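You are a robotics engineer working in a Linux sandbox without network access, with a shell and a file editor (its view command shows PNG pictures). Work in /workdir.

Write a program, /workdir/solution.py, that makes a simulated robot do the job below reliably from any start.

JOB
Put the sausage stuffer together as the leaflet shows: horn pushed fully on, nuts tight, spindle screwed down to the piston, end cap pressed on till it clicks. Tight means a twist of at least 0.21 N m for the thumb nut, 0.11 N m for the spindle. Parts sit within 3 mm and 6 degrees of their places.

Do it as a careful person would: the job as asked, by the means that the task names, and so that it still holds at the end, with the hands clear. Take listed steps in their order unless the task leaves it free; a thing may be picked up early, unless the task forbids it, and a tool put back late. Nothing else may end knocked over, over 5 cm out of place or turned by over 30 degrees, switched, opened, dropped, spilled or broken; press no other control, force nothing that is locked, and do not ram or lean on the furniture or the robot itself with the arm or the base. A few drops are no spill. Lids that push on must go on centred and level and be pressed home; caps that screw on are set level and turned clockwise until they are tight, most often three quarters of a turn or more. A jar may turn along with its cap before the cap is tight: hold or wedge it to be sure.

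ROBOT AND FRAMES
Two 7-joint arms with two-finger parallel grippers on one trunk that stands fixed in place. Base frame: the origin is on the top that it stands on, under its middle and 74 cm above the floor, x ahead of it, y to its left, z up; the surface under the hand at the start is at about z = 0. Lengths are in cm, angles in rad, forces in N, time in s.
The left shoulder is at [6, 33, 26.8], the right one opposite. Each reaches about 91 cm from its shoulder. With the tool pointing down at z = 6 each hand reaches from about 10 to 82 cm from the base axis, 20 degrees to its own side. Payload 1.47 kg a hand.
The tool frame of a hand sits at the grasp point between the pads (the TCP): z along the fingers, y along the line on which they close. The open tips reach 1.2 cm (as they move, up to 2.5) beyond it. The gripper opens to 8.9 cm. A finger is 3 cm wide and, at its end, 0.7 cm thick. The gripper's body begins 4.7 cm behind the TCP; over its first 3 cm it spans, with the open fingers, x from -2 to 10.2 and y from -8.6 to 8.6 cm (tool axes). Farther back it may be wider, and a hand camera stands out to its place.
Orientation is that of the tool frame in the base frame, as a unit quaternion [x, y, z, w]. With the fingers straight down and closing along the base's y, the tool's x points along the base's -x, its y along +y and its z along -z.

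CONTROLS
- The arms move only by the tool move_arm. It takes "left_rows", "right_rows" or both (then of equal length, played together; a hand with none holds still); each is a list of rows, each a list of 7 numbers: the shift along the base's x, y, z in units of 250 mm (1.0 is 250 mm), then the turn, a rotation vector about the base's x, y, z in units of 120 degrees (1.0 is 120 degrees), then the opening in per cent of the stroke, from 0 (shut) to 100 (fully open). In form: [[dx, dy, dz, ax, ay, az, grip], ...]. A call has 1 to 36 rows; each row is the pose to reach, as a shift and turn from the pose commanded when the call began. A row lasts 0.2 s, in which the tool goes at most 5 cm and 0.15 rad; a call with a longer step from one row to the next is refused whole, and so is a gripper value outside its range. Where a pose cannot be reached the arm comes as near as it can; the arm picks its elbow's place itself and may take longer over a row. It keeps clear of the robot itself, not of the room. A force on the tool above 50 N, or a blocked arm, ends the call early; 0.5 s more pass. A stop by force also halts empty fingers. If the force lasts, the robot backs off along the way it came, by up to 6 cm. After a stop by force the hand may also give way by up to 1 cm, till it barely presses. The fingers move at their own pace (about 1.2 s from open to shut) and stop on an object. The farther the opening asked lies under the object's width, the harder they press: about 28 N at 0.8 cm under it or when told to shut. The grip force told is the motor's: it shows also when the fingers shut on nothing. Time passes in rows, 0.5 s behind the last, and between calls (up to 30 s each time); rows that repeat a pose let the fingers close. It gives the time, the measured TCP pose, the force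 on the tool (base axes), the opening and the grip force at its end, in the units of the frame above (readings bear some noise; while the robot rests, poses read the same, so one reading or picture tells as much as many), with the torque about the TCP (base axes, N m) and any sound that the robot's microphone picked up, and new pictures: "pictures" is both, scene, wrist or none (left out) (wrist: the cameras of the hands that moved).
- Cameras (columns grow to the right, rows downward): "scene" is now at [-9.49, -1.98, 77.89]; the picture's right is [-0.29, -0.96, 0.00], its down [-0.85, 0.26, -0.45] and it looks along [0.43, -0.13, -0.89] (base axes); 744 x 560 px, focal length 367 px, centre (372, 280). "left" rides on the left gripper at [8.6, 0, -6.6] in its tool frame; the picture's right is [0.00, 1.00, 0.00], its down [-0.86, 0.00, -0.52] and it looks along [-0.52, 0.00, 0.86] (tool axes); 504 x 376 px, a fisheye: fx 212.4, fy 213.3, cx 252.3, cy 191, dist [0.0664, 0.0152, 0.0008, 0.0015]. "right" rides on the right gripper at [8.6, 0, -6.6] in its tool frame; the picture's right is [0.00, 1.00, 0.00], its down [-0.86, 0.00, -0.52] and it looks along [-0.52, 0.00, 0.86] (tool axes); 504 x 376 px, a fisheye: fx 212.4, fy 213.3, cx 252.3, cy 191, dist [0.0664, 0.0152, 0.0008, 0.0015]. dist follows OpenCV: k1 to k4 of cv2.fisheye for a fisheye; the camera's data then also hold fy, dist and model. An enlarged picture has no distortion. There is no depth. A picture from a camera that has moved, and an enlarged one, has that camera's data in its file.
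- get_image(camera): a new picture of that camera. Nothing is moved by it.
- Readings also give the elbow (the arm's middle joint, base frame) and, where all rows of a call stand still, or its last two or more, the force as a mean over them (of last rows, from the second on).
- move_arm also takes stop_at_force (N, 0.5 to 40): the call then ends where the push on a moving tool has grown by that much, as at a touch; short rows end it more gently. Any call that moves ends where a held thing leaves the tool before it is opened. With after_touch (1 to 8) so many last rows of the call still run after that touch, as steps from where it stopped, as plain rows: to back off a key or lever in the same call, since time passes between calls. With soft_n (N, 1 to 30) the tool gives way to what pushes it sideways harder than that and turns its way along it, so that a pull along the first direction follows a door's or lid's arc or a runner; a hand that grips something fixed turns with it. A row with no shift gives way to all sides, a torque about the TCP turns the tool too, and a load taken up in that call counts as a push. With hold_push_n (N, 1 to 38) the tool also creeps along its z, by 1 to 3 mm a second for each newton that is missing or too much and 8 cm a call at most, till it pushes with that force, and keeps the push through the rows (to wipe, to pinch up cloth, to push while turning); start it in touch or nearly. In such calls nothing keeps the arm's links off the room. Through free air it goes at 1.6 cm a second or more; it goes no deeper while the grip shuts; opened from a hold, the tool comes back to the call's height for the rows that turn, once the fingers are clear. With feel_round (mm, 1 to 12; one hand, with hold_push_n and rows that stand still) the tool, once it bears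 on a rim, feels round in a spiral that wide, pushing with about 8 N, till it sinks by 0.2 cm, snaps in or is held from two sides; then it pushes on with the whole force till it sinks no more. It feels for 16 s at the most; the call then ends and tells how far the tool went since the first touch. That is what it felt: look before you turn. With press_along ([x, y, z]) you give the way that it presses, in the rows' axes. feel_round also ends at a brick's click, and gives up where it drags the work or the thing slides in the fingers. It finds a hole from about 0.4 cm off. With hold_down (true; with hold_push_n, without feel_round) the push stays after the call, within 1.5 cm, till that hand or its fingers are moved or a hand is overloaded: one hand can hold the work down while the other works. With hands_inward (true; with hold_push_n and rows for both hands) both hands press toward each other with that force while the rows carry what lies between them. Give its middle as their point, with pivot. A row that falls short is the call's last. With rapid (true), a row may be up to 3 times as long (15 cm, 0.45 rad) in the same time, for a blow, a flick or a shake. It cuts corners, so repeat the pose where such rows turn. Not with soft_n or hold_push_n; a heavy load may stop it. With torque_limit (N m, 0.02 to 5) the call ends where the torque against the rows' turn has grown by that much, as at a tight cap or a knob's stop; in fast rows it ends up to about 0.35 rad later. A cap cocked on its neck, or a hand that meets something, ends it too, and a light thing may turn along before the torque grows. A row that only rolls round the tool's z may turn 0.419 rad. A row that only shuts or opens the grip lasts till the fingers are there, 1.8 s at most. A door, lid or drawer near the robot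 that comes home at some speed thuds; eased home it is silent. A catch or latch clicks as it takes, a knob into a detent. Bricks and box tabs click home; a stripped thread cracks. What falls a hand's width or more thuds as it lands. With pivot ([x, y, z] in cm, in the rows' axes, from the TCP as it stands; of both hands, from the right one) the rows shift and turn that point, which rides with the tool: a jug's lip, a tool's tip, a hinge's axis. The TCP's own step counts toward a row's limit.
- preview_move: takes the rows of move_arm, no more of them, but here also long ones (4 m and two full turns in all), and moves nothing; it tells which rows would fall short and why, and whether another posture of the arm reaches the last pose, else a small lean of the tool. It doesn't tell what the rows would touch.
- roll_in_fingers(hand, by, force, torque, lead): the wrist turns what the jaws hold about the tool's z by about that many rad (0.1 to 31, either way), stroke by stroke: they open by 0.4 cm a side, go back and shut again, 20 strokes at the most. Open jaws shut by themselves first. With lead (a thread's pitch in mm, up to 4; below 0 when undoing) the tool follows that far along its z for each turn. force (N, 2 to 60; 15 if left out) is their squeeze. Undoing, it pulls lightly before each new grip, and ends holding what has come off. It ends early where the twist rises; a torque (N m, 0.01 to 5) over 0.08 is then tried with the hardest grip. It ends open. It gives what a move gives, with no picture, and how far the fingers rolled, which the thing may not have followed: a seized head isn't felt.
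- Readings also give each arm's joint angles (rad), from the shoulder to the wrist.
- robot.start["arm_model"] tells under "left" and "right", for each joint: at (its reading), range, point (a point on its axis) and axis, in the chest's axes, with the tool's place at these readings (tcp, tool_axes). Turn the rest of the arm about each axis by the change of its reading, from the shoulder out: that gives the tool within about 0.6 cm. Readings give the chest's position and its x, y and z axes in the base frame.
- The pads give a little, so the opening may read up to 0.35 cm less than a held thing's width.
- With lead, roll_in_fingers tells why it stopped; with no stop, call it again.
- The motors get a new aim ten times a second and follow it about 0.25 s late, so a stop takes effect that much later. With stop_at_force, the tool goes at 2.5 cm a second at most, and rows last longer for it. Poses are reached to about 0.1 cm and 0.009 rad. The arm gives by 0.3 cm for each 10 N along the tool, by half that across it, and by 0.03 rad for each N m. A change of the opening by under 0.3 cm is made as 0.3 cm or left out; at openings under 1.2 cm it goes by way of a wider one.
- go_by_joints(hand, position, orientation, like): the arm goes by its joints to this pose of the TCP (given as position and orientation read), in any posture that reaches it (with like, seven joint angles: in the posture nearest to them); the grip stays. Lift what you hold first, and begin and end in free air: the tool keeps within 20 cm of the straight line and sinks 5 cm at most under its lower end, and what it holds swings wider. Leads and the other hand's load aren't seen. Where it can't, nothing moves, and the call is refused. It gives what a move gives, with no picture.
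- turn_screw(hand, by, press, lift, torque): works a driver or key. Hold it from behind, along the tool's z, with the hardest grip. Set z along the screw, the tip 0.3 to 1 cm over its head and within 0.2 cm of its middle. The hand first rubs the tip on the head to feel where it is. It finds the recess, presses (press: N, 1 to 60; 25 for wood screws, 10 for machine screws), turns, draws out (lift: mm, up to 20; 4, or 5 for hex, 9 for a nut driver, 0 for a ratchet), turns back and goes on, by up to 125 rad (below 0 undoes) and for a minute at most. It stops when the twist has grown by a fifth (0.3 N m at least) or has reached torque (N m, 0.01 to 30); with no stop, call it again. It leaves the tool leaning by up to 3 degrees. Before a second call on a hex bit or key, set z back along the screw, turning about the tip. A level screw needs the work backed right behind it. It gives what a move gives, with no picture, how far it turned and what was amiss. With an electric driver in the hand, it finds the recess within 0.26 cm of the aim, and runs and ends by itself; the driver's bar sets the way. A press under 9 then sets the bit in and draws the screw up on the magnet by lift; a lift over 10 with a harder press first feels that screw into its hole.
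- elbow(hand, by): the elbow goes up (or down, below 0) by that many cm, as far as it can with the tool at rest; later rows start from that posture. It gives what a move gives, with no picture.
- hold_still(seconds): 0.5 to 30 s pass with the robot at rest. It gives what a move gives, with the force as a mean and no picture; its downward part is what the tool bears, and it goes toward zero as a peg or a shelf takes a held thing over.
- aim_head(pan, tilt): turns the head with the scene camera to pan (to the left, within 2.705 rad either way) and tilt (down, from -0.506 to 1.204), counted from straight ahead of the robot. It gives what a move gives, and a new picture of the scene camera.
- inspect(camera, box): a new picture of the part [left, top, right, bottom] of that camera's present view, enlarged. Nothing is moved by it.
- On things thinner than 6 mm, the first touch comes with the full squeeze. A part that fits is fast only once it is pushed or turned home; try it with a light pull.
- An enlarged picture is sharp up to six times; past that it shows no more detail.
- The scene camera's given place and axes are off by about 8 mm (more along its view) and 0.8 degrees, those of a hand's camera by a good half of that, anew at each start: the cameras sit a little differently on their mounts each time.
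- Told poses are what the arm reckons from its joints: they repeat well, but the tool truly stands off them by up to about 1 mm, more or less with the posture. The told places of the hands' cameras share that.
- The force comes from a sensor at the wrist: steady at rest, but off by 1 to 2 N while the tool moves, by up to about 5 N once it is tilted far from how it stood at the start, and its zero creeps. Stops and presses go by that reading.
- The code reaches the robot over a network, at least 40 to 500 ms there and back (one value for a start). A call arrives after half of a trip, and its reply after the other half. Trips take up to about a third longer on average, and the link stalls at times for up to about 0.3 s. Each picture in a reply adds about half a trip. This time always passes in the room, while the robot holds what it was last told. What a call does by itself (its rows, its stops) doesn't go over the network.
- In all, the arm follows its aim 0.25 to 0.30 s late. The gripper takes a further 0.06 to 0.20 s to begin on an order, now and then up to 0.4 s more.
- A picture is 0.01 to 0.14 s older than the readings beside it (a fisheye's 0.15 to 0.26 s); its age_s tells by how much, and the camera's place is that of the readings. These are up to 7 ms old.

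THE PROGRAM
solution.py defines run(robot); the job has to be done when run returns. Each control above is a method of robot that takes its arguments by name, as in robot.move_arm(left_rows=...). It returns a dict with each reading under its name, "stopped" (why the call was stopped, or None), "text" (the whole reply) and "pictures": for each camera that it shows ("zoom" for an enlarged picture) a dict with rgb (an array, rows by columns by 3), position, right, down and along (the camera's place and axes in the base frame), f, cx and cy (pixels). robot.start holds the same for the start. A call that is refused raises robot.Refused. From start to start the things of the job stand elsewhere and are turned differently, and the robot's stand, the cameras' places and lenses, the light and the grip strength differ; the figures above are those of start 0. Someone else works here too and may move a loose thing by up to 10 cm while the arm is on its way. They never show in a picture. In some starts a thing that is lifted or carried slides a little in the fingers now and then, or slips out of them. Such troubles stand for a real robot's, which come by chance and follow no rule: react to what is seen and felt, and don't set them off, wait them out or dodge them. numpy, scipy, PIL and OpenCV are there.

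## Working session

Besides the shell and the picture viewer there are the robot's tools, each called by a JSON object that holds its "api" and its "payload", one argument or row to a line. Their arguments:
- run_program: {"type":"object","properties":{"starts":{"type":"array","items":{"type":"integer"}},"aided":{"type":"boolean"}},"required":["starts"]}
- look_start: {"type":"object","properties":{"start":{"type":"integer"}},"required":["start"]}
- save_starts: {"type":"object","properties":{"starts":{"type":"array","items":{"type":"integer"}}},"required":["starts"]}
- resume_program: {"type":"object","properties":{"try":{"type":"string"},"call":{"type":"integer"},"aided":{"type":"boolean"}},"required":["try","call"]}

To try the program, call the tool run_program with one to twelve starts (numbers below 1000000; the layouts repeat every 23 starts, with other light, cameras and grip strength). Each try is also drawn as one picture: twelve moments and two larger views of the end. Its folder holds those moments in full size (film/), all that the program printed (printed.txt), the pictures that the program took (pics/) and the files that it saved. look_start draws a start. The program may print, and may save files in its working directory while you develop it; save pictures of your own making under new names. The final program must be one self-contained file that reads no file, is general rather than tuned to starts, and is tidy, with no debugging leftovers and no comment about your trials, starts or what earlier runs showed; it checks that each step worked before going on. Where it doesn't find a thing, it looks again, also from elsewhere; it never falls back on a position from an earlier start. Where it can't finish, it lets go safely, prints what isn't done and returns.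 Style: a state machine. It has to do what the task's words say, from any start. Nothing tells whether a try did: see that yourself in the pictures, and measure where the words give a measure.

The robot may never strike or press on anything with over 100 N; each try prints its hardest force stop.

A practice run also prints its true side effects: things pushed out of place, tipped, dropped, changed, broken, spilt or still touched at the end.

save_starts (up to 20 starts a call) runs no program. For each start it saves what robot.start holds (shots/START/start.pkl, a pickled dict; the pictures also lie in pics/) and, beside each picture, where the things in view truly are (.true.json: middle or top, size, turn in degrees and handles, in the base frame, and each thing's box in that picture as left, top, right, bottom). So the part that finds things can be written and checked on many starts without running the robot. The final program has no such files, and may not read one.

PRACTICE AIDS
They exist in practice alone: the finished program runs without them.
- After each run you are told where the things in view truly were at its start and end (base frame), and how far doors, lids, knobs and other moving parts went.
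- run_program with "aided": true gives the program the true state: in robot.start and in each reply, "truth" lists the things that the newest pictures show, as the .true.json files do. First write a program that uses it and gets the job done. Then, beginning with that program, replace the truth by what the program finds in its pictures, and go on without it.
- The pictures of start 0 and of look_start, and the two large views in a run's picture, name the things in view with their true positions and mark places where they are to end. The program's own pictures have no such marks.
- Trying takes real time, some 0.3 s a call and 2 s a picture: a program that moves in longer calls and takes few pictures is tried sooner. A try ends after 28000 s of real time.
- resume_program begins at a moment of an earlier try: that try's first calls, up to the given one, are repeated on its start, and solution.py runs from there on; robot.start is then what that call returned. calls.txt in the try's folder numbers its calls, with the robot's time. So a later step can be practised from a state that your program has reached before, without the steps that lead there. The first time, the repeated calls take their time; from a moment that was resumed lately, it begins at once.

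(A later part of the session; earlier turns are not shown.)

```bash
cd /workdir; cat src/a_geometry.py src/b_pictures.py
```

```text
from dataclasses import dataclass, field
from itertools import product

import cv2
import numpy as np
from scipy.spatial.transform import Rotation

PI = np.pi
UP = np.array([0.0, 0.0, 1.0])
HANDS = ("left", "right")


# ------------------------------------------------------------------ geometry

def vec(*values):
    return np.array(values, float)


def unit(v):
    return v / np.maximum(np.linalg.norm(v, axis=-1, keepdims=True), 1e-12)


def wrap(angle, period=2 * PI):
    return (angle + period / 2) % period - period / 2


def turn(rotvec):
    return Rotation.from_rotvec(rotvec).as_matrix()


def turn_of(matrix):
    return Rotation.from_matrix(matrix).as_rotvec()


def heading(angle):
    return vec(np.cos(angle), np.sin(angle), 0)


def level_grid(xs, ys, z=0.0):
    return np.stack(np.broadcast_arrays(xs[:, None], ys[None], z), -1).astype(float)


class Pose:
    """A place and an attitude; `a @ b` is pose or points b, given in a's frame."""

    def __init__(self, p=(0, 0, 0), R=None):
        self.p = np.array(p, float)
        self.R = np.eye(3) if R is None else R

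    @classmethod
    def flat(cls, x, y, z=0.0, yaw=0.0):
        return cls((x, y, z), turn(yaw * UP))

    def __matmul__(self, other):
        if isinstance(other, Pose):
            return Pose(self.p + self.R @ other.p, self.R @ other.R)
        return np.asarray(other, float) @ self.R.T + self.p

    def inverse(self):
        return Pose(-self.R.T @ self.p, self.R.T)

    def shifted(self, shift):
        return Pose(self.p + shift, self.R)

    def nudged(self, step):
        """Shifted by step[:3] and turned by step[3:], both in its own axes."""
        return self @ Pose(step[:3], turn(step[3:]))

    @property
    def yaw(self):
        return np.arctan2(self.R[1, 0] - self.R[0, 1], self.R[0, 0] + self.R[1, 1])

    @property
    def tilt(self):
        return np.arccos(np.clip(self.R[2, 2], -1, 1))


def tool_down(p, yaw, lean=0.0):
    """Fingers down, camera looking toward `yaw`; `lean` swings the fingers that way."""
    return Pose(p, turn(yaw * UP) @ turn(vec(0, -lean, 0)) @ np.diag([-1.0, 1.0, -1.0]))


def tool_yaw(tool):
    return np.arctan2(-tool.R[0, 1], tool.R[1, 1])


class Solids:
    """Upright boxes and cylinders, each in a pose, that tell their distance to points."""

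    def __init__(self, items):
        self.items = list(items)
        self.centre = np.array([pose.p for pose, _, _ in self.items]).reshape(-1, 3)
        self.axes = np.array([pose.R for pose, _, _ in self.items]).reshape(-1, 3, 3)
        self.half = np.array([half for _, half, _ in self.items], float).reshape(-1, 3)
        self.radius = np.array([radius for _, _, radius in self.items], float)

    def distance(self, points):
        best = np.full(points.shape[:-1], 99.0)
        for centre, axes, half, radius in zip(self.centre, self.axes, self.half, self.radius):
            q = np.abs((points - centre) @ axes) - half
            x, y, z = q[..., 0], q[..., 1], q[..., 2]
            side = np.hypot(np.maximum(x, 0), np.maximum(y, 0)) + np.minimum(np.maximum(x, y), 0) - radius
            gap = np.hypot(np.maximum(side, 0), np.maximum(z, 0)) + np.minimum(np.maximum(side, z), 0)
            best = np.minimum(best, gap)
        return best


def box(x, y, z):
    """A solid spanning these (low, high) ranges."""
    spans = np.array([x, y, z], float)
    return Pose(spans.mean(1)), (spans[:, 1] - spans[:, 0]) / 2, 0.0


def drum(radius, z0, z1, x=0.0, y=0.0):
    return Pose((x, y, (z0 + z1) / 2)), vec(0, 0, (z1 - z0) / 2), radius


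def placed(pose, solids):
    return [(pose @ own, half, radius) for own, half, radius in solids]


# ------------------------------------------------------------------ pictures

class Picture:
    """An undistorted picture and its camera; `mount` corrects the camera's told pose."""

    def __init__(self, data, mount=np.zeros(6)):
        self.rgb = np.asarray(data["rgb"], np.float32)
        axes = np.array([data["right"], data["down"], data["along"]], float).T
        self.told = Pose(data["position"], turn(turn_of(axes)))
        self.camera = self.told.nudged(mount)
        self.f = data["f"]
        self.centre = vec(data["cx"], data["cy"]) - 0.5
        self.size = vec(self.rgb.shape[1], self.rgb.shape[0])
        self.smooth = cv2.GaussianBlur(self.rgb, (0, 0), 0.8)
        self.faint = 5.0

    def project(self, points, camera=None):
        camera = camera or self.camera
        local = (points - camera.p) @ camera.R
        return self.centre + self.f * local[..., :2] / np.maximum(local[..., 2:], 1e-3)

    def inside(self, pixels, margin=2):
        return np.all((pixels >= margin) & (pixels < self.size - 1 - margin), -1)

    def on_level(self, pixels, z):
        rays = np.concatenate([(pixels - self.centre) / self.f, np.ones_like(pixels[..., :1])], -1) @ self.camera.R.T
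        return self.camera.p + rays * ((z - self.camera.p[2]) / rays[..., 2:])

    def scale(self, point):
        """Pixels to the centimetre at a point."""
        return self.f / ((point - self.camera.p) @ self.camera.R[:, 2])


def resized(data, factor):
    rgb = cv2.resize(np.asarray(data["rgb"], np.float32), None, fx=factor, fy=factor,
                     interpolation=cv2.INTER_AREA if factor < 1 else cv2.INTER_LINEAR)
    return {**data, "rgb": rgb, **{key: factor * data[key] for key in ("f", "cx", "cy")}}


def sample(image, pixels):
    flat = np.asarray(pixels, np.float32).reshape(-1, 2)
    rows = -(-len(flat) // 1024)
    grid = np.resize(flat, (rows, 1024, 2))
    values = cv2.remap(image, grid, None, cv2.INTER_LINEAR, borderMode=cv2.BORDER_REPLICATE)
    return values.reshape((-1,) + image.shape[2:])[:len(flat)].reshape(pixels.shape[:-1] + image.shape[2:])


def lens_pixels(lens, local):
    """Pixels of points (in camera axes) in a camera's own, unenlarged view."""
    out = np.maximum(np.hypot(local[:, 0], local[:, 1]), 1e-9)
    angle = np.arctan2(out, local[:, 2])
    if lens.get("model") == "fisheye":
        radius = angle * (1 + sum(k * angle ** (2 * i + 2) for i, k in enumerate(lens["dist"])))
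    else:
        radius = np.tan(np.minimum(angle, 1.5))
    return vec(lens["cx"], lens["cy"]) + vec(lens["f"], lens.get("fy", lens["f"])) * local[:, :2] * (radius / out)[:, None]


# ------------------------------------------------------- outlines and fitting

def circle(radius, z, x=0.0, y=0.0, count=40):
    angle = (np.arange(count) + 0.5) * 2 * PI / count
    out = np.stack([np.cos(angle), np.sin(angle), 0 * angle], 1)
    return vec(x, y, z) + radius * out, np.cross(UP, out)


def line(a, b, count=12):
    a, b = np.array(a, float), np.array(b, float)
    share = (np.arange(count)[:, None] + 1) / (count + 1)
    return a + share * (b - a), np.tile(unit(b - a), (count, 1))


def polygon(corners, z, count=12):
    corners = [(*corner, z) for corner in corners]
    sides = [line(a, b, count) for a, b in zip(corners, corners[1:] + corners[:1])]
    return np.concatenate([p for p, _ in sides]), np.concatenate([t for _, t in sides])


def moved(pose, edge):
    return pose @ edge[0], edge[1] @ pose.R.T


class Flank:
    """The two sides of a cone frustum as they show from an eye; the cone stands on the z axis of `pose`."""

    def __init__(self, r0, z0, r1, z1, pose=Pose(), count=8):
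        self.r0, self.z0, self.r1, self.z1, self.pose, self.count = r0, z0, r1, z1, pose, count

    def edge(self, eye):
        eye = self.pose.inverse() @ eye
        radius_at_eye = self.r0 + (self.r1 - self.r0) * (eye[2] - self.z0) / (self.z1 - self.z0)
        spread = np.arccos(np.clip(radius_at_eye / max(np.hypot(*eye[:2]), 1e-6), -1, 1))
        outs = [heading(np.arctan2(eye[1], eye[0]) + side * spread) for side in (-1, 1)]
        sides = [line(out * self.r0 + self.z0 * UP, out * self.r1 + self.z1 * UP, self.count) for out in outs]
        return moved(self.pose, [np.concatenate(both) for both in zip(*sides)])


class Shape:
    """A rigid thing: the edges that show in pictures and the solids that fill it."""

    def __init__(self, edges, solids):
        self.edges, self.solids = edges, solids

    def outline(self, eye):
        edges = [edge.edge(eye) if isinstance(edge, Flank) else edge for edge in self.edges]
        return np.concatenate([p for p, _ in edges]), np.concatenate([t for _, t in edges])

    def bounds(self, margin=0.0):
        """Corners of the box round its edges."""
        points = self.outline(vec(30, 20, 50))[0]
        low, high = points.min(0) - margin, points.max(0) + margin
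        return np.array([(x, y, z) for x in (low[0], high[0]) for y in (low[1], high[1]) for z in (low[2], high[2])])


class Group(Shape):
    """Shapes in their poses, as one rigid thing; only edges within `radius` of its origin count."""

    def __init__(self, members, radius=np.inf):
        super().__init__([], [solid for shape, pose in members for solid in placed(pose, shape.solids)])
        self.members, self.radius = members, radius

    def outline(self, eye):
        edges = [moved(pose, shape.outline(pose.inverse() @ eye)) for shape, pose in self.members]
        points, tangents = (np.concatenate(both) for both in zip(*edges))
        near = np.linalg.norm(points, axis=1) < self.radius
        return points[near], tangents[near]


RAY_STEPS = np.r_[0.12, 0.25, 0.45, np.arange(0.7, 6, 0.35), np.arange(6, 24, 0.6)]


def hidden(points, eye, solids):
    """Which points lie behind a solid, as seen from the eye."""
    to_eye = eye - points
    steps = np.minimum(RAY_STEPS, np.linalg.norm(to_eye, axis=1)[:, None] - 1.0)
    return Solids(solids).distance(points[:, None] + steps[..., None] * unit(to_eye)[:, None]).min(1) < -0.03


def visible_outline(picture, shape, pose, screens=(), camera=None):
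    """Points and tangents (in the shape's frame) of the edges that a picture should show."""
    camera = camera or picture.camera
    points, tangents = shape.outline(pose.inverse() @ camera.p)
    world = pose @ points
    shown = picture.inside(picture.project(world, camera), 4)
    shown &= ~hidden(world, camera.p, placed(pose, shape.solids) + list(screens))
    return points[shown], tangents[shown]


def across(picture, pose, points, tangents, camera=None):
    """Pixels of edge points and the unit directions across the edges there."""
    pixels = picture.project(pose @ points, camera)
    along = unit(picture.project(pose @ (points + 0.01 * tangents), camera) - pixels)
    return pixels, along[:, ::-1] * vec(-1, 1)


def find_edges(picture, pixels, normals, reach):
    """Offsets along the normals to the clearest step of colour within reach, and how clear it is (0 to 1)."""
    offsets = np.arange(-reach - 1.5, reach + 1.6, 0.5)
    along = normals[:, ::-1] * vec(1, -1)
    grid = (pixels[:, None, None] + offsets[:, None, None] * normals[:, None, None]
            + np.linspace(-3, 3, 5)[:, None] * along[:, None, None])
    profile = sample(picture.smooth, grid).mean(2)
    slope = np.linalg.norm(profile[:, 4:] - profile[:, :-4], axis=-1) / 2
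    offsets = offsets[3:-3]
    before, here, after = slope[:, :-2], slope[:, 1:-1], slope[:, 2:]
    peaks = np.where((here >= before) & (here > after), np.sqrt(here) * np.exp(-0.5 * (offsets / reach) ** 2), 0)
    rows, best = np.arange(len(pixels)), peaks.argmax(1)
    before, here, after = before[rows, best], here[rows, best], after[rows, best]
    shift = 0.25 * (before - after) / np.minimum(before - 2 * here + after, -1e-6)
    clarity = here ** 2 / (here ** 2 + picture.faint ** 2) * (peaks[rows, best] > 0)
    return offsets[best] + np.clip(shift, -0.5, 0.5), clarity


def adjust(shape, pictures, unpack, spread, reaches, screens):
    """Robust least squares of an outline on the pictures' edges. `unpack` turns the unknowns, which are
    expected within `spread` of zero, into the shape's pose and the cameras. Gives them and the support."""
    spread = np.array(spread, float)
    free = np.flatnonzero(spread)
    x, support = np.zeros(len(spread)), 0.0
    for reach in reaches:
        pose, cameras = unpack(x)
        marks, clarity = [], []
        for picture, camera in zip(pictures, cameras):
            points, tangents = visible_outline(picture, shape, pose, screens, camera)
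            if len(points) < 6:
                return x, 0.0
            pixels, normals = across(picture, pose, points, tangents, camera)
            offsets, clear = find_edges(picture, pixels, normals, reach)
            marks.append((points, pixels + offsets[:, None] * normals, normals))
            clarity.append(clear)
        clarity = np.concatenate(clarity)

        def misses(values):
            at, eyes = unpack(values)
            return np.concatenate([np.sum((picture.project(at @ points, eye) - edges) * normals, 1)
                                   for picture, eye, (points, edges, normals) in zip(pictures, eyes, marks)])

        miss = misses(x)
        J = np.stack([(misses(x + 1e-4 * np.eye(len(x))[i]) - miss) / 1e-4 for i in free], 1)
        step = np.zeros(len(free))
        for width in (0.8, 0.6, 0.45, 0.35, 0.3, 0.3):
            weight = clarity / (1 + ((miss + J @ step) / (width * reach)) ** 2) ** 2
            step = -np.linalg.solve(J.T @ (weight[:, None] * J) + np.diag(spread[free] ** -2),
                                    J.T @ (weight * miss) + x[free] / spread[free] ** 2)
        x[free] += step
        support = np.mean(clarity * (np.abs(miss + J @ step) < 1.2))
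    return x, support


def fit(shape, pose, pictures, spread, screens=(), reaches=(7, 5, 3, 2.5)):
    """The pose near the given one that lays a shape on the pictures' edges, and the share of it that they bear out."""
    cameras = [picture.camera for picture in pictures]
    x, support = adjust(shape, pictures, lambda x: (pose.nudged(x), cameras), spread, reaches, screens)
    return pose.nudged(x), support


def edge_field(picture, blur):
    """For each pixel, the doubled direction of its colour step, with a length from 0 (none) to 1 (clear)."""
    image = cv2.GaussianBlur(picture.rgb, (0, 0), blur)
    dx, dy = (cv2.Sobel(image, cv2.CV_32F, *order, scale=blur / 8) for order in ((1, 0), (0, 1)))
    steps = np.dstack([(dx * dx - dy * dy).sum(2), 2 * (dx * dy).sum(2)])
    return steps / (np.linalg.norm(steps, axis=2, keepdims=True) + picture.faint ** 2)


LEVEL = np.eye(3)[:2]


def search(picture, shape, poses, radius, screens=(), axes=LEVEL):
    """The best match of a shape within `radius` (along the given axes) of any of these poses, and its score."""
    scale = picture.scale(poses[0].p)
    step = max(2.5 / scale, radius / 28)
    steps = edge_field(picture, max(1.0, 0.45 * step * scale))
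    ticks = np.arange(-int(radius / step), int(radius / step) + 1) * step
    shifts = np.array(list(product(ticks, repeat=len(axes)))) @ axes
    shifts = shifts[np.linalg.norm(shifts, axis=1) <= radius + 1e-6]
    best = poses[0], 0.0
    for pose in poses:
        points, tangents = visible_outline(picture, shape, pose, screens)
        if len(points) < 6:
            continue
        normals = across(picture, pose, points, tangents)[1]
        wanted = np.stack([normals[:, 0] ** 2 - normals[:, 1] ** 2, 2 * normals[:, 0] * normals[:, 1]], 1)
        pixels = picture.project((pose @ points) + shifts[:, None])
        scores = np.mean(np.sum(sample(steps, pixels) * wanted, 2) * picture.inside(pixels), 1)
        if scores.max() > best[1]:
            best = pose.shifted(shifts[scores.argmax()]), scores.max()
    return best
```

```bash
cd /workdir; cat src/c_parts.py src/d_kinematics.py
```

```text
# --------------------------------------------------------------------- parts
# Each part's frame lies on its axis at its underside; the horn's lies in its middle, with y toward its socket.

def rectangle(half_x, half_y):
    return [(-half_x, -half_y), (half_x, -half_y), (half_x, half_y), (-half_x, half_y)]


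def hexagon(radius):
    return [tuple(radius * heading(k * PI / 3)[:2]) for k in range(6)]


def lying(z):
    """A frame at this height whose z runs along -y."""
    return Pose((0, 0, z), turn(vec(PI / 2, 0, 0)))


PLATE_TOP, SHOULDER, STUD_TOP = 1.8, 13.0, 15.8
POST_X, AXIS_Y, DISH_Y = 5.8, 4.5, -6.3
SPOUT_Z, SPOUT_END = 4.2, 6.42
POSTS = [Pose((x, AXIS_Y, 0)) for x in (-POST_X, POST_X)]

BASE = Shape(
    [polygon(rectangle(7.97, 9.465), PLATE_TOP, 20), circle(3.205, PLATE_TOP, 0, AXIS_Y),
     circle(2.51, PLATE_TOP, 0, DISH_Y)]
    + [edge for post in POSTS for edge in (moved(post, circle(0.8, SHOULDER, count=24)),
                                           moved(post, circle(0.29, STUD_TOP, count=12)),
                                           Flank(0.4, SHOULDER + 0.3, 0.4, 15.2, post, 6))],
    [box((-8, 8), (-9.5, 9.5), (0, PLATE_TOP)), box((1, 1.7), (0.5, 1.1), (0, 6)), box((-1.7, -1), (0.5, 1.1), (0, 6))]
    + [solid for post in POSTS for solid in placed(post, [drum(0.8, 0, SHOULDER), drum(0.4, 0, 15.4),
                                                          drum(0.29, 0, STUD_TOP)])])
DISH = Shape([circle(2.6, 2.2), circle(2.3, 2.2), circle(2.2, 0)], [drum(2.2, 0, 2.2), drum(2.6, 2.0, 2.2)])
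BARREL = Shape([circle(3.0, 10), circle(2.82, 10), circle(2.7, 9.85), Flank(3.0, 1, 3.0, 9),
                Flank(0.8, 3.3, 0.8, 6.1, lying(SPOUT_Z), 12)]
               + [moved(lying(SPOUT_Z), circle(radius, out, count=20))
                  for radius, out in ((0.54, SPOUT_END), (0.65, SPOUT_END), (0.8, 6.2))],
               [drum(3.0, 0, 9.8)] + placed(lying(SPOUT_Z), [drum(0.8, 0, 6.2), drum(0.62, 0, SPOUT_END)]))
HORN = Shape([Flank(1.3, -4.1, 1.3, -1.6, lying(0)), Flank(1.3, -1.6, 0.775, 0.1, lying(0), 6),
              Flank(0.775, 0.1, 0.775, 4.1, lying(0), 12), moved(lying(0), circle(1.3, -4.1, count=24)),
              moved(lying(0), circle(0.775, 4.1, count=20))],
             placed(lying(0), [drum(1.29, -4.1, -1.6), drum(1.0, -1.6, -0.7), drum(0.765, -4.1, 4.1)]))
PISTON = Shape([circle(2.64, 1.2), circle(0.8, 4.2, count=16), circle(0.9, 4.1, count=24), Flank(0.9, 1.6, 0.9, 4.0)],
               [drum(2.64, 0, 1.2), drum(0.9, 0, 4.1), drum(0.8, 0, 4.2)])
CROSSBAR = Shape([line((-7.5, y, 1.2), (7.5, y, 1.2), 24) for y in (-1.59, 1.59)]
                 + [line((x, -1.59, 1.2), (x, 1.59, 1.2), 10) for x in (-7.5, 7.5)]
                 + [circle(0.62, 1.1, count=16)] + [circle(0.43, 1.1, x, count=16) for x in (-POST_X, POST_X)],
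                 [box((-7.5, 7.5), (-1.6, 1.6), (0, 1.1))])
NUT = Shape([circle(1.48, 1.4, count=61), circle(0.427, 1.4, count=24)], [drum(1.48, 0, 1.4)])
SPINDLE = Shape([circle(1.38, 8.8, count=61), Flank(0.4, 10.7, 0.4, 11.4, count=5), circle(0.3, 11.6, count=16),
                 Flank(0.6, 8.9, 0.6, 9.5, count=4), Flank(0.58, 0.2, 0.58, 7.4, count=14), circle(0.58, 0.12)],
                [drum(1.38, 7.6, 8.8), drum(0.58, 0.1, 9.6), drum(0.48, 0.1, 10.6), drum(0.39, 0.1, 11.5)])
HEX = Shape([line((*corner, 9.6), (*corner, 10.5), 10) for corner in hexagon(0.57)] + [polygon(hexagon(0.57), 9.6, 5)],
            [drum(0.47, 9.0, 10.6), drum(0.39, 9.0, 11.5)])
RING = Shape([circle(1.3, 0.8), circle(0.643, 0.8, count=24)], [drum(1.3, 0, 0.8)])
KNOB = Pose((6.4, 0, 0))
CRANK = Shape([circle(1.3, 1.0), polygon(hexagon(0.61), 1.0, 4), Flank(0.93, 0.8, 1.14, 3.8, KNOB),
               moved(KNOB, circle(0.8, 4.4, count=16)), moved(KNOB, circle(1.15, 4.0, count=24))]
              + [line((1.3, y, 0.65), (5.3, y, 0.65)) for y in (-0.69, 0.69)],
              [drum(1.3, 0, 1.0), box((0, 7.5), (-0.69, 0.69), (0, 0.65))]
              + placed(KNOB, [drum(0.93, 0, 4.1), drum(1.08, 3, 4.0)]))
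CAP_TOP = 1.8
CAP = Shape([Flank(1.1, 0.1, 1.1, 1.3, count=5), circle(1.1, 1.4), circle(1.1, 0.0)], [drum(1.1, 0, 1.5)])

HORN_ON_REST, SPINDLE_ON_REST = Pose((-3.0, 0, 2.67)), Pose((3.5, 0, 0.8))
REST = Shape([polygon(rectangle(6, 5), 0.8, 12), moved(Pose((3.5, 0, 0)), polygon(rectangle(1.8, 1.8), 3.2, 6))],
             [box((-6, 6), (-5, 5), (0, 0.8)), box((1.7, 5.3), (-1.8, 1.8), (0, 3.2))]
             + [box(x, y, (0, 2.5)) for x, y in (((-5.15, -4.4), (2.45, 3.25)), ((-1.6, -0.85), (2.45, 3.25)),
                                                 ((-5.15, -3.85), (-3.45, -2.65)), ((-2.15, -0.85), (-3.45, -2.65)))])
LEAFLET_FACE = Pose((0, -1.98, 13.25), turn(vec(PI / 3, 0, 0)))
LEAFLET = Shape([moved(LEAFLET_FACE, polygon(rectangle(21, 15.3), 0, 30))],
                placed(LEAFLET_FACE, [box((-21, 21), (-15.3, 15.3), (-7, 0))]) + [box((-21, 21), (3, 9.7), (0, 15))])
TABLE_HALF = 39.0, 60.0

SHAPES = {"base": BASE, "dish": DISH, "barrel": BARREL, "horn": HORN, "piston": PISTON, "crossbar": CROSSBAR,
          "first nut": NUT, "second nut": NUT, "spindle": SPINDLE, "ring": RING, "crank": CRANK, "cap": CAP,
          "rest": REST, "leaflet": LEAFLET}


# --------------------------------------------------------------------- steps

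STROKE = 8.88


def finger_reach(opening):
    """How far the finger tips stand beyond the TCP; they swing on 5.5 cm links."""
    return np.sqrt(5.5 ** 2 - (opening / 2 - 0.89) ** 2) - 3.0


def spins(count):
    return [Pose.flat(0, 0, 0, 2 * PI * k / count) for k in range(count)]


LEANS = (-0.2, 0.2, -0.35, 0.35, -0.5, 0.5, -0.65, 0.65)


@dataclass
class Step:
    """How one part goes on. Distances "short" of the seat are counted along `back`, in the part's frame."""
    name: str
    partners: tuple           # what it goes on; the seat is given in the frame of the first
    seat: tuple
    entry: float              # this far short it first meets its partner
    standoff: float           # from this far short the hand looks at both
    width: float              # where it is gripped: its width, the height of the finger tips, and the place along y
    tip: float
    along: float = 0.0
    alike: list = field(default_factory=lambda: spins(12))    # turns that leave it the same
    yaws: tuple = (0, PI / 12)    # directions from which it can be gripped, besides those turns
    leans: tuple = (0.0,)     # leans of the hand with which it can be put on
    spare: tuple = ()         # other places (x, height of the tips, directions) where it can be picked up
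    back: tuple = (0, 0, 1)
    aside: float = 0.0        # how far along y it is held aside for the look at its partner
    shut: float = 0.0
    slack: float = 1.4        # how much the fingers open to let it go
    play: float = 0.0         # how far it can shift sideways in its seat
    wobble: float = 0.005     # how far it can roll between the pads
    push: float = 10.0        # the force with which it goes on
    click: float = 0.0        # the force on its top that then makes it click
    pitch: float = 0.0        # of its thread, which takes it down the last `travel` cm
    travel: float = 0.0
    torque: float = 0.0
    lies: Pose = Pose()       # how it lies on the table, if it can
    hangs: Pose = Pose()      # how it hangs in its seat until the next part clamps it
    braced: bool = False      # whether it is a push fit, for which the other hand has to hold the barrel

    @property
    def shape(self):
        return SHAPES[self.name]

    @property
    def gape(self):
        """The opening with which the hand goes over it."""
        return self.width + 1.4

    def grasps(self, direct):
        """Tool poses in the part's frame: those that can put it on, or else all that can pick it up.
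        A leaning hand takes it nearer to the pads' lower corner."""
        grasps, places = [], ((0, self.tip, self.yaws),) + (() if direct else self.spare)
        for lean, (x, tip, yaws) in product(self.leans if direct else (0,) + LEANS, places):
            for alike, yaw in product(self.alike, yaws):
                tips = tool_down((x, self.along, tip + 0.7 * abs(np.sin(lean))), yaw, lean)
                grasps.append(alike @ tips @ Pose((-0.8 * np.sign(lean), 0, -finger_reach(self.width))))
        return grasps


NUT_STEP = dict(partners=("base", "crossbar"), entry=1.6, standoff=5.6, width=3.0, tip=0.3,
                pitch=0.125, travel=0.8, torque=0.33)
STEPS = [
    Step("dish", ("base",), (0, DISH_Y, 1.0), entry=0.9, standoff=12, width=5.2, tip=1.1, shut=4.6, play=0.3,
         wobble=0.12, push=5),
    Step("barrel", ("base",), (0, AXIS_Y, 1.0), entry=5.2, standoff=12, width=6.0, tip=8.0, alike=spins(1),
         yaws=np.arange(24) * PI / 12, play=0.25, push=8),
    Step("horn", ("barrel",), (0, -8.2, SPOUT_Z), entry=2.3, standoff=6.6, width=2.56, tip=-0.7, along=0.7,
         alike=[Pose(R=turn(vec(0, roll, 0))) for roll in (0, -0.35, 0.35, -0.6, 0.6)], yaws=(PI / 2,),
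         leans=(0, -0.2, 0.2, -0.35, 0.35), back=(0, -1, 0), play=0.25, push=36, braced=True,
         lies=Pose((0, 0, 1.15), turn(vec(0.092, 0, 0)))),
    Step("piston", ("barrel",), (0, 0, 6.8), entry=3.2, standoff=8.5, width=1.8, tip=2.9, slack=0.8),
    Step("crossbar", ("base",), (0, AXIS_Y, SHOULDER), entry=2.8, standoff=6.8, width=3.2, tip=0.2, alike=spins(2),
         yaws=(0,), spare=tuple((x, 0.2, (0,)) for x in (-3, 3, -5.5, 5.5)), aside=6.0, push=12),
    Step("first nut", seat=(POST_X, AXIS_Y, 14.2), **NUT_STEP),
    Step("second nut", seat=(-POST_X, AXIS_Y, 14.2), **NUT_STEP),
    Step("spindle", ("crossbar",), (0, 0, -0.8), entry=2.0, standoff=5.0, width=2.8, tip=7.3, alike=spins(6),
         yaws=(0, PI / 6), leans=(0,) + LEANS, pitch=0.175, travel=1.0, torque=0.22, lies=None),
    Step("ring", ("spindle",), (0, 0, 8.8), entry=2.8, standoff=6.8, width=2.6, tip=0.2),
    Step("crank", ("spindle", "ring"), (0, 0, 9.6), entry=2.0, standoff=6.0, width=2.32, tip=0.2, alike=spins(1),
         yaws=(0, PI), spare=((KNOB.p[0], 1.8, np.arange(12) * PI / 6),), hangs=Pose((0, 0, 0.19), turn(vec(0, 0.15, 0)))),
    Step("cap", ("spindle", "crank"), (0, 0, 10.6), entry=1.0, standoff=5.0, width=2.2, tip=0.3, click=38),
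]

# Closed fingers on the rear half of the barrel's rim, in the barrel's frame.
BRACES = [tool_down(2.6 * heading(side) + 10.1 * UP, side + skew + PI * (lean > 0), lean) @ Pose((0, 0, -finger_reach(0)))
          for side in np.radians(np.arange(15, 166, 25)) for skew in (0, -0.6, 0.6) for lean in (0.25, 0.5, 0.75, -0.3, -0.6)]


# ---------------------------------------------------------------- kinematics

def gripper_balls(opening):
    """Spheres (x, y, z, radius) in the tool frame that fill out the gripper."""
    tip, half = finger_reach(opening), opening / 2
    balls = []
    for side in (-1, 1):
        for x in (-1.15, 0, 1.15):
            balls.append((x, side * (half + 0.35), tip - 0.38, 0.38))
        for x in (-0.9, 0.9):
            balls += [(x, side * (half + 0.65), tip - up, 0.68) for up in (1.5, 2.5, 3.5)]
        balls += [(0, side * (half + 1.4), tip - 4.4, 1.3), (0, side * (half + 2.8), tip - 5.5, 1.0),
                  (0, side * (half + 4.0), tip - 6.5, 1.0), (0, side * (half + 3.4), tip - 7.8, 1.0),
                  (0, side * 3.2, -6.8, 2.2), (0, side * 2.3, -9.5, 3.1), (-4.3, side * 0.9, -9.0, 1.4)]
        balls += [(8.6, side * 1.0, z, 1.7) for z in (-6.4, -8.2)]
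    balls += [(0, 0, -6.8, 2.2), (-4.0, 0, -11.0, 2.0), (5.5, 0, -10.8, 1.4), (0, 0, -13.0, 4.4)]
    return np.array(balls, float)


def lowest(tool, balls):
    return np.min((tool @ balls[:, :3])[:, 2] - balls[:, 3])


def gripper_screens(opening):
    """The fingers and the palm in the tool frame, as they hide things from the hand's camera."""
    tip, half = finger_reach(opening), opening / 2
    return [box((-2.2, 2.2), (-4.2, 4.2), (-12, -4.4))] + [
        box((-1.6, 1.6), sorted((side * half, side * (half + thick))), (tip - 9, tip - back))
        for side in (-1, 1) for thick, back in ((0.9, -0.1), (1.5, 0.8), (4.5, 3.8))]


class Chain:
    """One arm's joints and a coarse model of its links. Postures come in rows of seven angles."""

    def __init__(self, model, chest, side):
        self.side = side
        self.zero = np.array(model["at"])
        self.low, self.high = np.array(model["range"]).T
        self.points = np.array(model["point"]) + chest
        self.axes = unit(np.array(model["axis"]))
        self.tcp = np.array(model["tcp"]) + chest
        self.tool = turn(turn_of(np.array(model["tool_axes"]).T))
        self.foot = self.points[0] * vec(1, 1, 0)

    def forward(self, q):
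        """Joint points, joint axes, TCP and tool axes."""
        R = np.tile(np.eye(3), (len(q), 1, 1))
        t = np.zeros((len(q), 3))
        points, axes = [], []
        for i, (point, axis) in enumerate(zip(self.points, self.axes)):
            points.append(R @ point + t)
            axes.append(R @ axis)
            R = R @ turn((q[:, i] - self.zero[i])[:, None] * axis)
            t = points[-1] - R @ point
        return np.stack(points, 1), np.stack(axes, 1), R @ self.tcp + t, R @ self.tool

    def pose(self, q):
        _, _, p, R = self.forward(q[None])
        return Pose(p[0], R[0])

    def solve(self, q, p, R, rounds=14):
        """Postures near q, with the same elbow swivel (joint 3), at these tool poses; and which of them exist."""
        q = np.array(q, float)
        free = [0, 1, 3, 4, 5, 6]
        for _ in range(rounds):
            points, axes, at, has = self.forward(q)
            error = np.concatenate([(p - at) / 30, turn_of(R @ has.transpose(0, 2, 1))], 1)
            J = np.concatenate([np.cross(axes, at[:, None] - points) / 30, axes], 2)[:, free]
            step = np.linalg.solve(J @ J.transpose(0, 2, 1) + 1e-4 * np.eye(6), J @ error[..., None])[..., 0]
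            q[:, free] += step / np.maximum(1, np.abs(step).max(1, keepdims=True) / 0.5)
        return q, np.abs(error).max(1) < 2e-3

    def postures(self, p, R, swivel):
        """Elbow-up postures at tool poses, each with its elbow swivel; and which of them exist."""
        wrist = p - 25 * R[:, :, 2] - self.foot
        azimuth = self.side * np.arctan2(wrist[:, 1], wrist[:, 0])
        seeds = np.tile(vec(0, -0.2, 0, 2.2, 0, 1.0, 0), (len(p), 1))
        seeds[:, 0], seeds[:, 2] = azimuth - 0.8 * swivel, swivel
        seeds[:, 6] = azimuth - self.side * np.arctan2(-R[:, 0, 1], R[:, 1, 1]) + PI
        q, found = self.solve(seeds, p, R)
        q[:, 6] = wrap(q[:, 6])
        return q, found

    def slack(self, q):
        """How far each posture is from its nearest joint stop."""
        return np.minimum(q - self.low, self.high - q).min(-1)

    def balls(self, q, in_tool):
        """Spheres of the trunk end, of the elbow and forearm, and of the hand: centres and radii of each group."""
        points, axes, p, R = self.forward(q)
        shoulder, upper, elbow, wrist, flange = (points[:, i] for i in (1, 2, 3, 4, 6))
        up, back = unit(upper - shoulder), -R[:, :, 2]
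        fore = axes[:, 4] * np.sign(np.sum(axes[:, 4] * (wrist - elbow), 1))[:, None]
        hinge, bend, twist = (self.side * axes[:, i] for i in (1, 3, 5))
        corner = wrist - 34.2 * fore
        near = [(shoulder - drop * UP, 5.0) for drop in (25, 20.5, 16, 11, 6)]
        near += [(shoulder + out * hinge + rise * up, 4.9)
                 for out, rise in ((-1.5, 0), (4, 0), (9, 0), (9, 5.5), (9, 11), (4, 11.5), (-1, 12))]
        middle = [(shoulder + 18 * up, 4.8), (upper - 4 * up, 4.8), (wrist - 6 * fore - 5 * twist, 3.6)]
        middle += [(joint + out * bend, 4.4) for joint in (elbow, corner) for out in (1.5, -3.5, -8.3)]
        middle += [(wrist - behind * fore, 4.3) for behind in (28, 22, 17, 12)]
        hand = [(wrist - 5 * twist, 4.0), (wrist, 4.2), (flange + 10 * back, 4.4), (flange + 4 * back, 4.2)]
        groups = [(np.stack([c for c, _ in group], 1), np.array([r for _, r in group]))
                  for group in (near, middle, hand)]
        carried = p[:, None] + in_tool[:, :3] @ R.transpose(0, 2, 1)
        groups[2] = np.concatenate([groups[2][0], carried], 1), np.r_[groups[2][1], in_tool[:, 3]]
        return groups


def gap_between(a, b):
    """Least gap between two groups of spheres, for each posture."""
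    squares = (a[0] ** 2).sum(2)[:, :, None] + (b[0] ** 2).sum(2)[:, None] - 2 * a[0] @ b[0].transpose(0, 2, 1)
    return (np.sqrt(np.maximum(squares, 0)) - a[1][:, None] - b[1]).min((1, 2))


def joined(groups):
    return np.concatenate([c for c, _ in groups], 1), np.concatenate([r for _, r in groups])


def screened(eye, points, spheres):
    """For each posture, which points lie behind its spheres as seen from the eye."""
    centres, radii = spheres[0] - eye, spheres[1]
    along = centres @ unit(points - eye).T
    aside = (centres ** 2).sum(2)[..., None] - along ** 2
    return ((aside < radii[:, None] ** 2) & (along > 0) & (along < np.linalg.norm(points - eye, axis=1))).any(1)
```

```bash
cd /workdir; cat src/e_arm.py src/f_scene.py
```

```text
# ---------------------------------------------------------------------- arms

class Trouble(Exception):
    """A step did not go as planned."""


SWIVELS = vec(0.0, -0.35, 0.35, -0.7, 0.7, -1.1, 1.1)
PARKS = (-0.9, 2.0), (-0.4, 1.0), (-0.1, 0.7)       # lean of the upper arm, bend of the elbow
BENDS = vec([1, 0, 0, 0, 0, 0, 0], [0, 0.6, 0, 0, 0, -0.6, 0], [0, 0, 0, 0.6, 0, -0.6, 0], [-0.7, 0, 0.7, 0, 0, 0, 0],
            [0, 0, 0, 0, 0, 0, 1])      # changes of posture that keep the hand about upright
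MAST = [drum(4.2, 0, 62), drum(6.0, 0, 2), box((-16, 2), (-8, 8), (62, 90))]
CRUISE = 13.0
UNDER_CRUISE = box((-150, 150), (-150, 150), (-10, CRUISE - 2.5))
LEAST_SAFETY = 0.5
FINEST = 38.0       # pixels to the centimetre; finer pictures show knurls and bevels that the outlines leave out


class Arm:
    """Readings, clearance and motion of one arm. A safety is a clearance in units of the one that is wanted."""

    def __init__(self, cell, name):
        start = cell.robot.start
        self.cell, self.name = cell, name
        self.chain = Chain(start["arm_model"][name], np.array(start["chest position"]), 1 if name == "right" else -1)
        self.read(start)
        self.grip = self.opening
        self.load = np.zeros((0, 4))
        self.lens = start["pictures"][name]
        self.eye = self.tool.inverse() @ Picture(self.lens).told
        self.mount = np.zeros(6)

    def read(self, reply):
        def get(key):
            return np.array(reply[f"{self.name}_{key}"])
        self.tool = Pose(get("position"), Rotation.from_quat(get("orientation")).as_matrix())
        self.q, self.force = get("joint angles"), get("ft_force")
        self.opening, self.squeeze = float(get("opening")), float(get("grip_force"))

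    @property
    def other(self):
        return self.cell.arms["left" if self.name == "right" else "right"]

    @property
    def camera(self):
        return (self.tool @ self.eye).nudged(self.mount)

    def in_tool(self):
        return np.concatenate([gripper_balls(self.opening), self.load])

    def body(self, q=None):
        return joined(self.chain.balls(self.q[None] if q is None else q, self.in_tool()))

    def swept(self, postures, opening):
        """The room that the arm takes in all of these postures."""
        centres, radii = joined(self.chain.balls(postures, gripper_balls(opening)))
        return centres.reshape(1, -1, 3), np.tile(radii, len(centres))

    def column(self):
        """The part of the arm that no posture moves aside."""
        centres, radii = self.body()
        return np.r_[centres[0, :5], self.chain.points[1:2]][None], radii[:6]

    def safety(self, q, in_tool, things, other, margin):
        """How safe each posture is; the hand wants `margin` from the things."""
        near, middle, hand = self.chain.balls(q, in_tool)
        centres, radii = joined([(near[0][:, 5:], near[1][5:]), middle, hand])
        upper_arm, forearm = (middle[0][:, :2], middle[1][:2]), (middle[0][:, -2:], middle[1][-2:])
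        return np.min([
            (gap_between(hand, joined([near, upper_arm])) - 1.6) / 1.6,
            gap_between(forearm, near) / 1.0,
            (gap_between((centres, radii), other) - 1.6) / 1.6,
            (self.cell.room.distance(centres) - radii).min(1) / 2.0,
            (things.distance(hand[0]) - hand[1]).min(1) / margin,
            (self.chain.slack(q) - 0.01) / 0.08], 0)

    def rate(self, ways, opening, solids, spin=False, beside=None):
        """For each way (a few tool poses in a row) its cost and its best postures; no way through costs inf.
        With `spin`, the hand also has to be free to roll all round at the last pose; `beside` is the room that
        the other arm takes meanwhile."""
        keys = np.array([np.r_[way[0].p, way[-1].p, way[-1].R.ravel()] for way in ways]).round(3) + 0.0
        _, first, same = np.unique(keys, axis=0, return_index=True, return_inverse=True)
        ways, same = [ways[i] for i in first], same.ravel()

        def stacked(k):
            return (np.repeat([way[k].p for way in ways], len(SWIVELS), 0),
                    np.repeat([way[k].R for way in ways], len(SWIVELS), 0))

        q, found = self.chain.postures(*stacked(0), np.tile(SWIVELS, len(ways)))
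        postures = [q]
        for k in range(1, len(ways[0])):
            q, reached = self.chain.solve(q, *stacked(k), rounds=7)
            postures.append(q)
            found &= reached
        rolled = [np.c_[q[:, :6], np.full(len(q), roll)] for roll in np.linspace(-2.9, 2.9, 12)] if spin else []
        surroundings = gripper_balls(opening), Solids(solids), beside or self.other.column(), 0.8
        safety = np.where(found, 1.5, 0.0)
        for q in postures[::-1] + rolled:
            alive = safety >= LEAST_SAFETY
            if alive.any():
                safety[alive] = np.minimum(safety[alive], self.safety(q[alive], *surroundings))
        cost = 10 * (1.5 - safety) + np.abs(postures[0][:, 2]) + 0.2 * np.abs(postures[0] - self.q).sum(1)
        cost = np.where(safety >= LEAST_SAFETY, cost, np.inf).reshape(len(ways), -1)
        best = cost.argmin(1) + np.arange(len(ways)) * len(SWIVELS)
        leaning = np.array([PI - way[-1].tilt for way in ways])
        return (cost.min(1) + 6 * leaning)[same], np.stack(postures, 1)[best][same]

    def parks(self):
        """Postures that hold the hand high over the arm's own foot."""
        return np.array([[azimuth, lean, 0, bend, 0, 2.0, self.q[6].clip(-2.8, 2.8)]
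                         for azimuth in np.linspace(-2.8, 2.8, 17) for lean, bend in PARKS])

    def route(self, goal, solids):
        """A list of postures that leads to the goal, high over the table and clear of everything. Two trees of
        paths grow from the ends toward random postures, ever farther from the straight way, until they meet."""
        surroundings = self.in_tool(), Solids(solids + [UNDER_CRUISE]), self.other.body(), 2.5
        ends = np.array([self.q, goal])
        at_ends = self.safety(ends, *surroundings)

        def reach(a, b, wanted):
            way = np.linspace(a, b, 2 + int(np.abs(b - a).max() / 0.03))
            near_ends = at_ends - 0.15 + 0.7 * np.abs(way[:, None] - ends).max(2)
            blocked = np.flatnonzero(self.safety(way, *surroundings) < np.minimum(near_ends.min(1), wanted))
            return way[max(blocked[0] - 4, 0)] if len(blocked) else b

        dice, trees = np.random.default_rng(self.cell.calls), ([[ends[0]]], [[ends[1]]])
        for attempt in range(900):
            wanted, spread = np.interp(attempt, (300, 900), (1.0, 0.6)), min(attempt / 100, 0.8)
            shares = dice.uniform(-0.3, 1.3, 3).clip(0, 1)[[0, 1, 1, 1, 1, 1, 2]]
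            target = ends[0] + shares * (ends[1] - ends[0]) + spread * dice.normal(size=5) @ BENDS if attempt else goal
            for tree in trees[::-1 if attempt % 2 else 1]:
                path = min(tree, key=lambda path: np.linalg.norm((path[-1] - target)[:6]))
                target = reach(path[-1], target, wanted)
                tree.append(path + [target])
            if trees[0][-1][-1] is trees[1][-1][-1]:
                path, route = trees[0][-1] + trees[1][-1][-2::-1], [0]
                while route[-1] < len(path) - 1:
                    route.append(next((k for k in range(len(path) - 1, route[-1] + 1, -1)
                                       if reach(path[route[-1]], path[k], wanted) is path[k]), route[-1] + 1))
                return [path[k] for k in route]
        raise Trouble(f"the {self.name} arm finds no clear route")

    def follow(self, route):
        """Goes through a route by joints, in legs short enough to be taken as they are planned."""
        for a, b in zip(route, route[1:]):
            change = np.abs(b - a)
            legs = int(np.ceil(max(change[:6].max() / 0.8, change[6] / 2.4))) if change.max() > 2e-3 else 0
            for q in np.linspace(a, b, legs + 1)[1:]:
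                tool = self.chain.pose(q)
                reply = self.cell.call("go_by_joints", hand=self.name, position=tool.p.tolist(), like=q.tolist(),
                                       orientation=Rotation.from_matrix(tool.R).as_quat().tolist())
                if reply["stopped"] or np.abs(self.q - q).max() > 0.5:
                    raise Trouble(f"the {self.name} arm left its route: {reply['stopped']}")

    def go(self, goal, solids):
        self.follow(self.route(goal, solids))

    def park(self, solids, other_postures=None):
        """Parks where the arm hides little of the table, or leaves room for these postures of the other arm."""
        q = self.parks()
        ways = np.linspace(self.q, q, 9)[2:].reshape(-1, 7)
        safety = self.safety(ways, self.in_tool(), Solids(solids), self.other.column(), 2.5).reshape(-1, len(q))
        body = self.body(q)
        cost = 0.3 * np.abs(q - self.q).sum(1) + 10 * np.maximum(1.5 - safety[-1], 0) + 4 * (safety.min(0) < 1)
        if other_postures is None:
            cost += 20 * screened(self.cell.head, self.cell.spots, body).mean(1)
        else:
            needed = self.other.swept(other_postures, STROKE)
            cost += 3 * np.maximum(6 - gap_between((body[0][:, 6:], body[1][6:]), needed), 0)
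        for index in np.argsort(cost)[:3]:
            try:
                route = self.route(q[index], solids)
            except Trouble:
                continue
            if np.abs(q[index] - self.q).max() > 0.1:
                self.follow(route)
            return
        raise Trouble(f"the {self.name} arm cannot get out of the way")

    def rows(self, tool, step=3.0, rest=0):
        """The move_arm rows that lead straight to a pose, `step` cm a row, and stay there for `rest` rows."""
        shift, spin = tool.p - self.tool.p, turn_of(tool.R @ self.tool.R.T)
        count = min(int(np.ceil(max(1, np.linalg.norm(shift) / step, np.linalg.norm(spin) / 0.12))), 36 - rest)
        grip = float(np.clip(100 * self.grip / STROKE, 0, 100))
        return [[*(share * shift / 25).tolist(), *(share * spin / (2 * PI / 3)).tolist(), grip]
                for share in np.minimum(np.arange(1, count + rest + 1) / count, 1)]

    def move(self, tool, step=3.0, rest=0, **options):
        return self.cell.call("move_arm", **{f"{self.name}_rows": self.rows(tool, step, rest)}, **options)

    def settle_at(self, tool, step=2.0):
        """Goes to a pose as exactly as the arm can."""
        for _ in range(3):
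            stopped = self.move(tool, step, rest=1)["stopped"]
            miss = np.abs(self.tool.p - tool.p).max()
            if stopped or miss < 0.045:
                break
        if stopped or miss > 0.2:
            raise Trouble(f"the {self.name} hand is {miss:.1f} cm off its aim: {stopped}")

    def rise(self):
        """Takes the hand, and what it holds, straight up to the cruising height."""
        self.move(self.tool.shifted(max(CRUISE - lowest(self.tool, self.in_tool()), 5.0) * UP), rest=1)

    def drive(self, way, force, depth, stay=False):
        """Pushes this way in small steps that give way to the sides, up to a force or a depth, and eases off again
        unless it is to stay. Gives the force reached."""
        start, unloaded, asked = self.tool.p, self.force, np.zeros(3)
        for _ in range(80):
            push = (unloaded - self.force) @ way
            aside = self.force - unloaded + push * way
            if push > force or (self.tool.p - start) @ way > depth:
                break
            step = 0.12 * way * (np.linalg.norm(aside) < 4) + 0.015 * aside
            self.move(self.tool.shifted(step), rest=1)
            asked += step
        if not stay:
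            self.move(self.tool.shifted(self.tool.p - start - asked), 0.4, rest=1)
        return push

        self.grip = opening
        self.move(self.tool)

    def look(self, points):
        """An enlarged picture of the hand's camera that takes in these points."""
        pixels = lens_pixels(self.lens, self.camera.inverse() @ points)
        size = np.array(self.lens["rgb"].shape[1::-1])
        low = np.clip(pixels.min(0) - 2, 0, size - 12)
        high = np.clip(pixels.max(0) + 2, low + 12, size)
        zoom = self.cell.zoom(self.name, low, high)
        distance = np.median(np.linalg.norm(points - self.camera.p, axis=1))
        return Picture(resized(zoom, min(1.0, FINEST * distance / zoom["f"])), self.mount)

    def screens(self):
        return placed(self.tool, gripper_screens(self.opening))


class Cell:
    """The robot with its two arms, and the table and walls around it."""

    def __init__(self, robot):
        self.robot, self.calls, self.heard = robot, 0, ""
        self.arms = {name: Arm(self, name) for name in HANDS}
        self.head = np.array(robot.start["pictures"]["scene"]["position"])
        self.table = self.room = self.spots = None

    def call(self, control, **arguments):
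        self.calls += 1
        try:
            reply = getattr(self.robot, control)(**arguments)
        except self.robot.Refused as refusal:
            raise Trouble(f"{control} was refused: {refusal}") from refusal
        self.heard += str(reply.get("heard", ""))
        if control != "inspect":
            for arm in self.arms.values():
                arm.read(reply)
        return reply

    def zoom(self, camera, low, high):
        return self.call("inspect", camera=camera, box=[int(v) for v in (*low, *high)])["pictures"]["zoom"]

    def rest(self):
        """Lets the arms and the pictures catch up."""
        self.call("hold_still", seconds=0.5)

    def set_table(self, table):
        """Walls stand at the table's back and right, a counter with things on it at its left."""
        depth, width = TABLE_HALF
        self.table = table
        self.room = Solids(MAST + placed(table, [box((depth, 200), (-200, 200), (0, 300)),
                                                 box((-200, 200), (-200, -width), (0, 300))]))
        self.counter = placed(table, [box((-depth, depth), (width + 3, 200), (0, 26))])
        spots = table @ level_grid(np.arange(3 - depth, depth, 3.0), np.arange(3 - width, width, 3.0)).reshape(-1, 3)
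        feet = [arm.chain.foot for arm in self.arms.values()] + [vec(0, 0, 0)]
        self.spots = spots[(spots[:, 0] > -3) & np.all([np.linalg.norm(spots - foot, axis=1) > 7 for foot in feet], 0)]


# --------------------------------------------------------------------- scene

def tint(rgb):
    """Colour without brightness: the logarithms of red and of blue against green."""
    logs = np.log(rgb + 4)
    return np.stack([logs[..., 0] - logs[..., 1], logs[..., 2] - logs[..., 1]], -1)


def find_table(picture):
    """The pose of the table top: the rectangle of its size that covers the most wood."""
    ahead = picture.project(level_grid(np.arange(8.0, 42), np.arange(-30.0, 30)))
    wood = np.median(tint(sample(picture.smooth, ahead)), (0, 1))
    is_wood = (np.linalg.norm(tint(picture.smooth) - wood, axis=2) < 0.15).astype(np.float32)
    grid, best = level_grid(np.arange(-100.0, 130), np.arange(-130.0, 130)), (0.4, None)
    for yaw in np.radians(np.arange(-80, 81)):
        points = Pose.flat(0, 0, 0, yaw) @ grid
        pixels = picture.project(points)
        cover = cv2.blur(sample(is_wood, pixels) * picture.inside(pixels),
                         tuple(int(2 * half) for half in TABLE_HALF[::-1]), borderType=cv2.BORDER_CONSTANT)
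        if cover.max() > best[0]:
            best = cover.max(), Pose.flat(*points.reshape(-1, 3)[cover.argmax()], yaw)
    if best[1] is None:
        raise Trouble("the table doesn't show")
    return best[1]


class Scene:
    """Where the things are, as far as that is known, and the search for those that aren't."""

    def __init__(self, cell):
        self.cell = cell
        self.poses = {}
        self.lost = set(SHAPES)
        self.rides_on = {"horn": "rest", "spindle": "rest"}
        self.anchored = False

    def solids(self, *skip):
        return [solid for name, pose in self.poses.items() if name not in skip
                for solid in placed(pose, SHAPES[name].solids)]

    def missing(self):
        return bool(self.lost)

    def forget(self, name):
        self.lost.add(self.rides_on.get(name, name))

    def move(self, name, pose):
        """Sets a thing's pose; what it stands on and what stands on that go along."""
        carrier, change = self.rides_on.get(name, name), pose @ self.poses[name].inverse()
        for other in self.poses:
            if self.rides_on.get(other, other) == carrier:
                self.poses[other] = change @ self.poses[other]

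    def lift(self, name):
        self.rides_on.pop(name, None)

    def mount(self, name, pose):
        self.poses[name], self.rides_on[name] = pose, "base"

    def anchor(self, base):
        """Takes the base's exact pose; the first time, its error also corrects all else that the head saw."""
        if not self.anchored:
            error = base.p - self.poses["base"].p
            self.poses = {name: pose.shifted(error) for name, pose in self.poses.items()}
        self.anchored = True
        self.move("base", base)

    def free_spots(self, name):
        """Spots on the table, near the base, with room for a part and the hand round it."""
        cell = self.cell
        spots, size = cell.spots, np.linalg.norm(SHAPES[name].bounds()[:, :2], axis=1).max()
        room = np.minimum(Solids(self.solids(name)).distance(spots + UP), cell.room.distance(spots) - 10) - size
        edge = np.min(TABLE_HALF - np.abs(cell.table.inverse() @ spots)[:, :2], 1) - size
        reach = np.array([np.linalg.norm(spots - arm.chain.foot, axis=1) for arm in cell.arms.values()])
        awkward = np.maximum(7 - room, 0) + np.maximum(np.abs(reach - 44) - 19, 0).sum(0)
        cost = np.linalg.norm(spots - self.poses["base"].p, axis=1) + 5 * awkward
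        cost[(room < 2.5) | (edge < 4)] = np.inf
        return spots[np.argsort(cost)[:12]]

    def overview(self):
        """The head's view of the whole table, pieced together from enlarged pictures."""
        whole = self.cell.call("aim_head", pan=0.0, tilt=1.2)["pictures"]["scene"]
        self.cell.head = np.array(whole["position"])
        picture, zoom = Picture(whole), 3
        pixels = picture.project(np.concatenate([self.cell.spots, self.cell.spots + 12 * UP]))
        low, high = np.maximum(pixels.min(0) - 10, 0), np.minimum(pixels.max(0) + 10, picture.size)
        tile = (picture.size / zoom).astype(int)
        rgb = cv2.resize(picture.rgb, None, fx=zoom, fy=zoom)
        centre = (picture.centre + 0.5) * zoom - 0.5
        for corner in product(*(np.linspace(a, max(a, b - side), int(np.ceil((b - a) / (side - 4))))
                                for a, b, side in zip(low, high, tile))):
            corner = np.minimum(corner, picture.size - tile).astype(int)
            part = Picture(self.cell.zoom("scene", corner, corner + tile))
            scale = zoom * picture.f / part.f
            cv2.warpAffine(part.rgb, np.c_[scale * np.eye(2), centre - scale * part.centre], rgb.shape[1::-1], rgb,
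                           borderMode=cv2.BORDER_TRANSPARENT)
        return Picture({**whole, "rgb": rgb, "f": zoom * whole["f"], "cx": zoom * whole["cx"], "cy": zoom * whole["cy"]})

    def clear_view(self):
        cell = self.cell
        if cell.table is None:
            whole = cell.call("aim_head", pan=0.0, tilt=1.2)["pictures"]["scene"]
            cell.head = np.array(whole["position"])
            cell.set_table(find_table(Picture(whole)))
        for arm in cell.arms.values():
            arm.park(self.solids() + cell.counter + ([] if self.poses else [box((-150, 150), (-150, 150), (0, 24))]))
```

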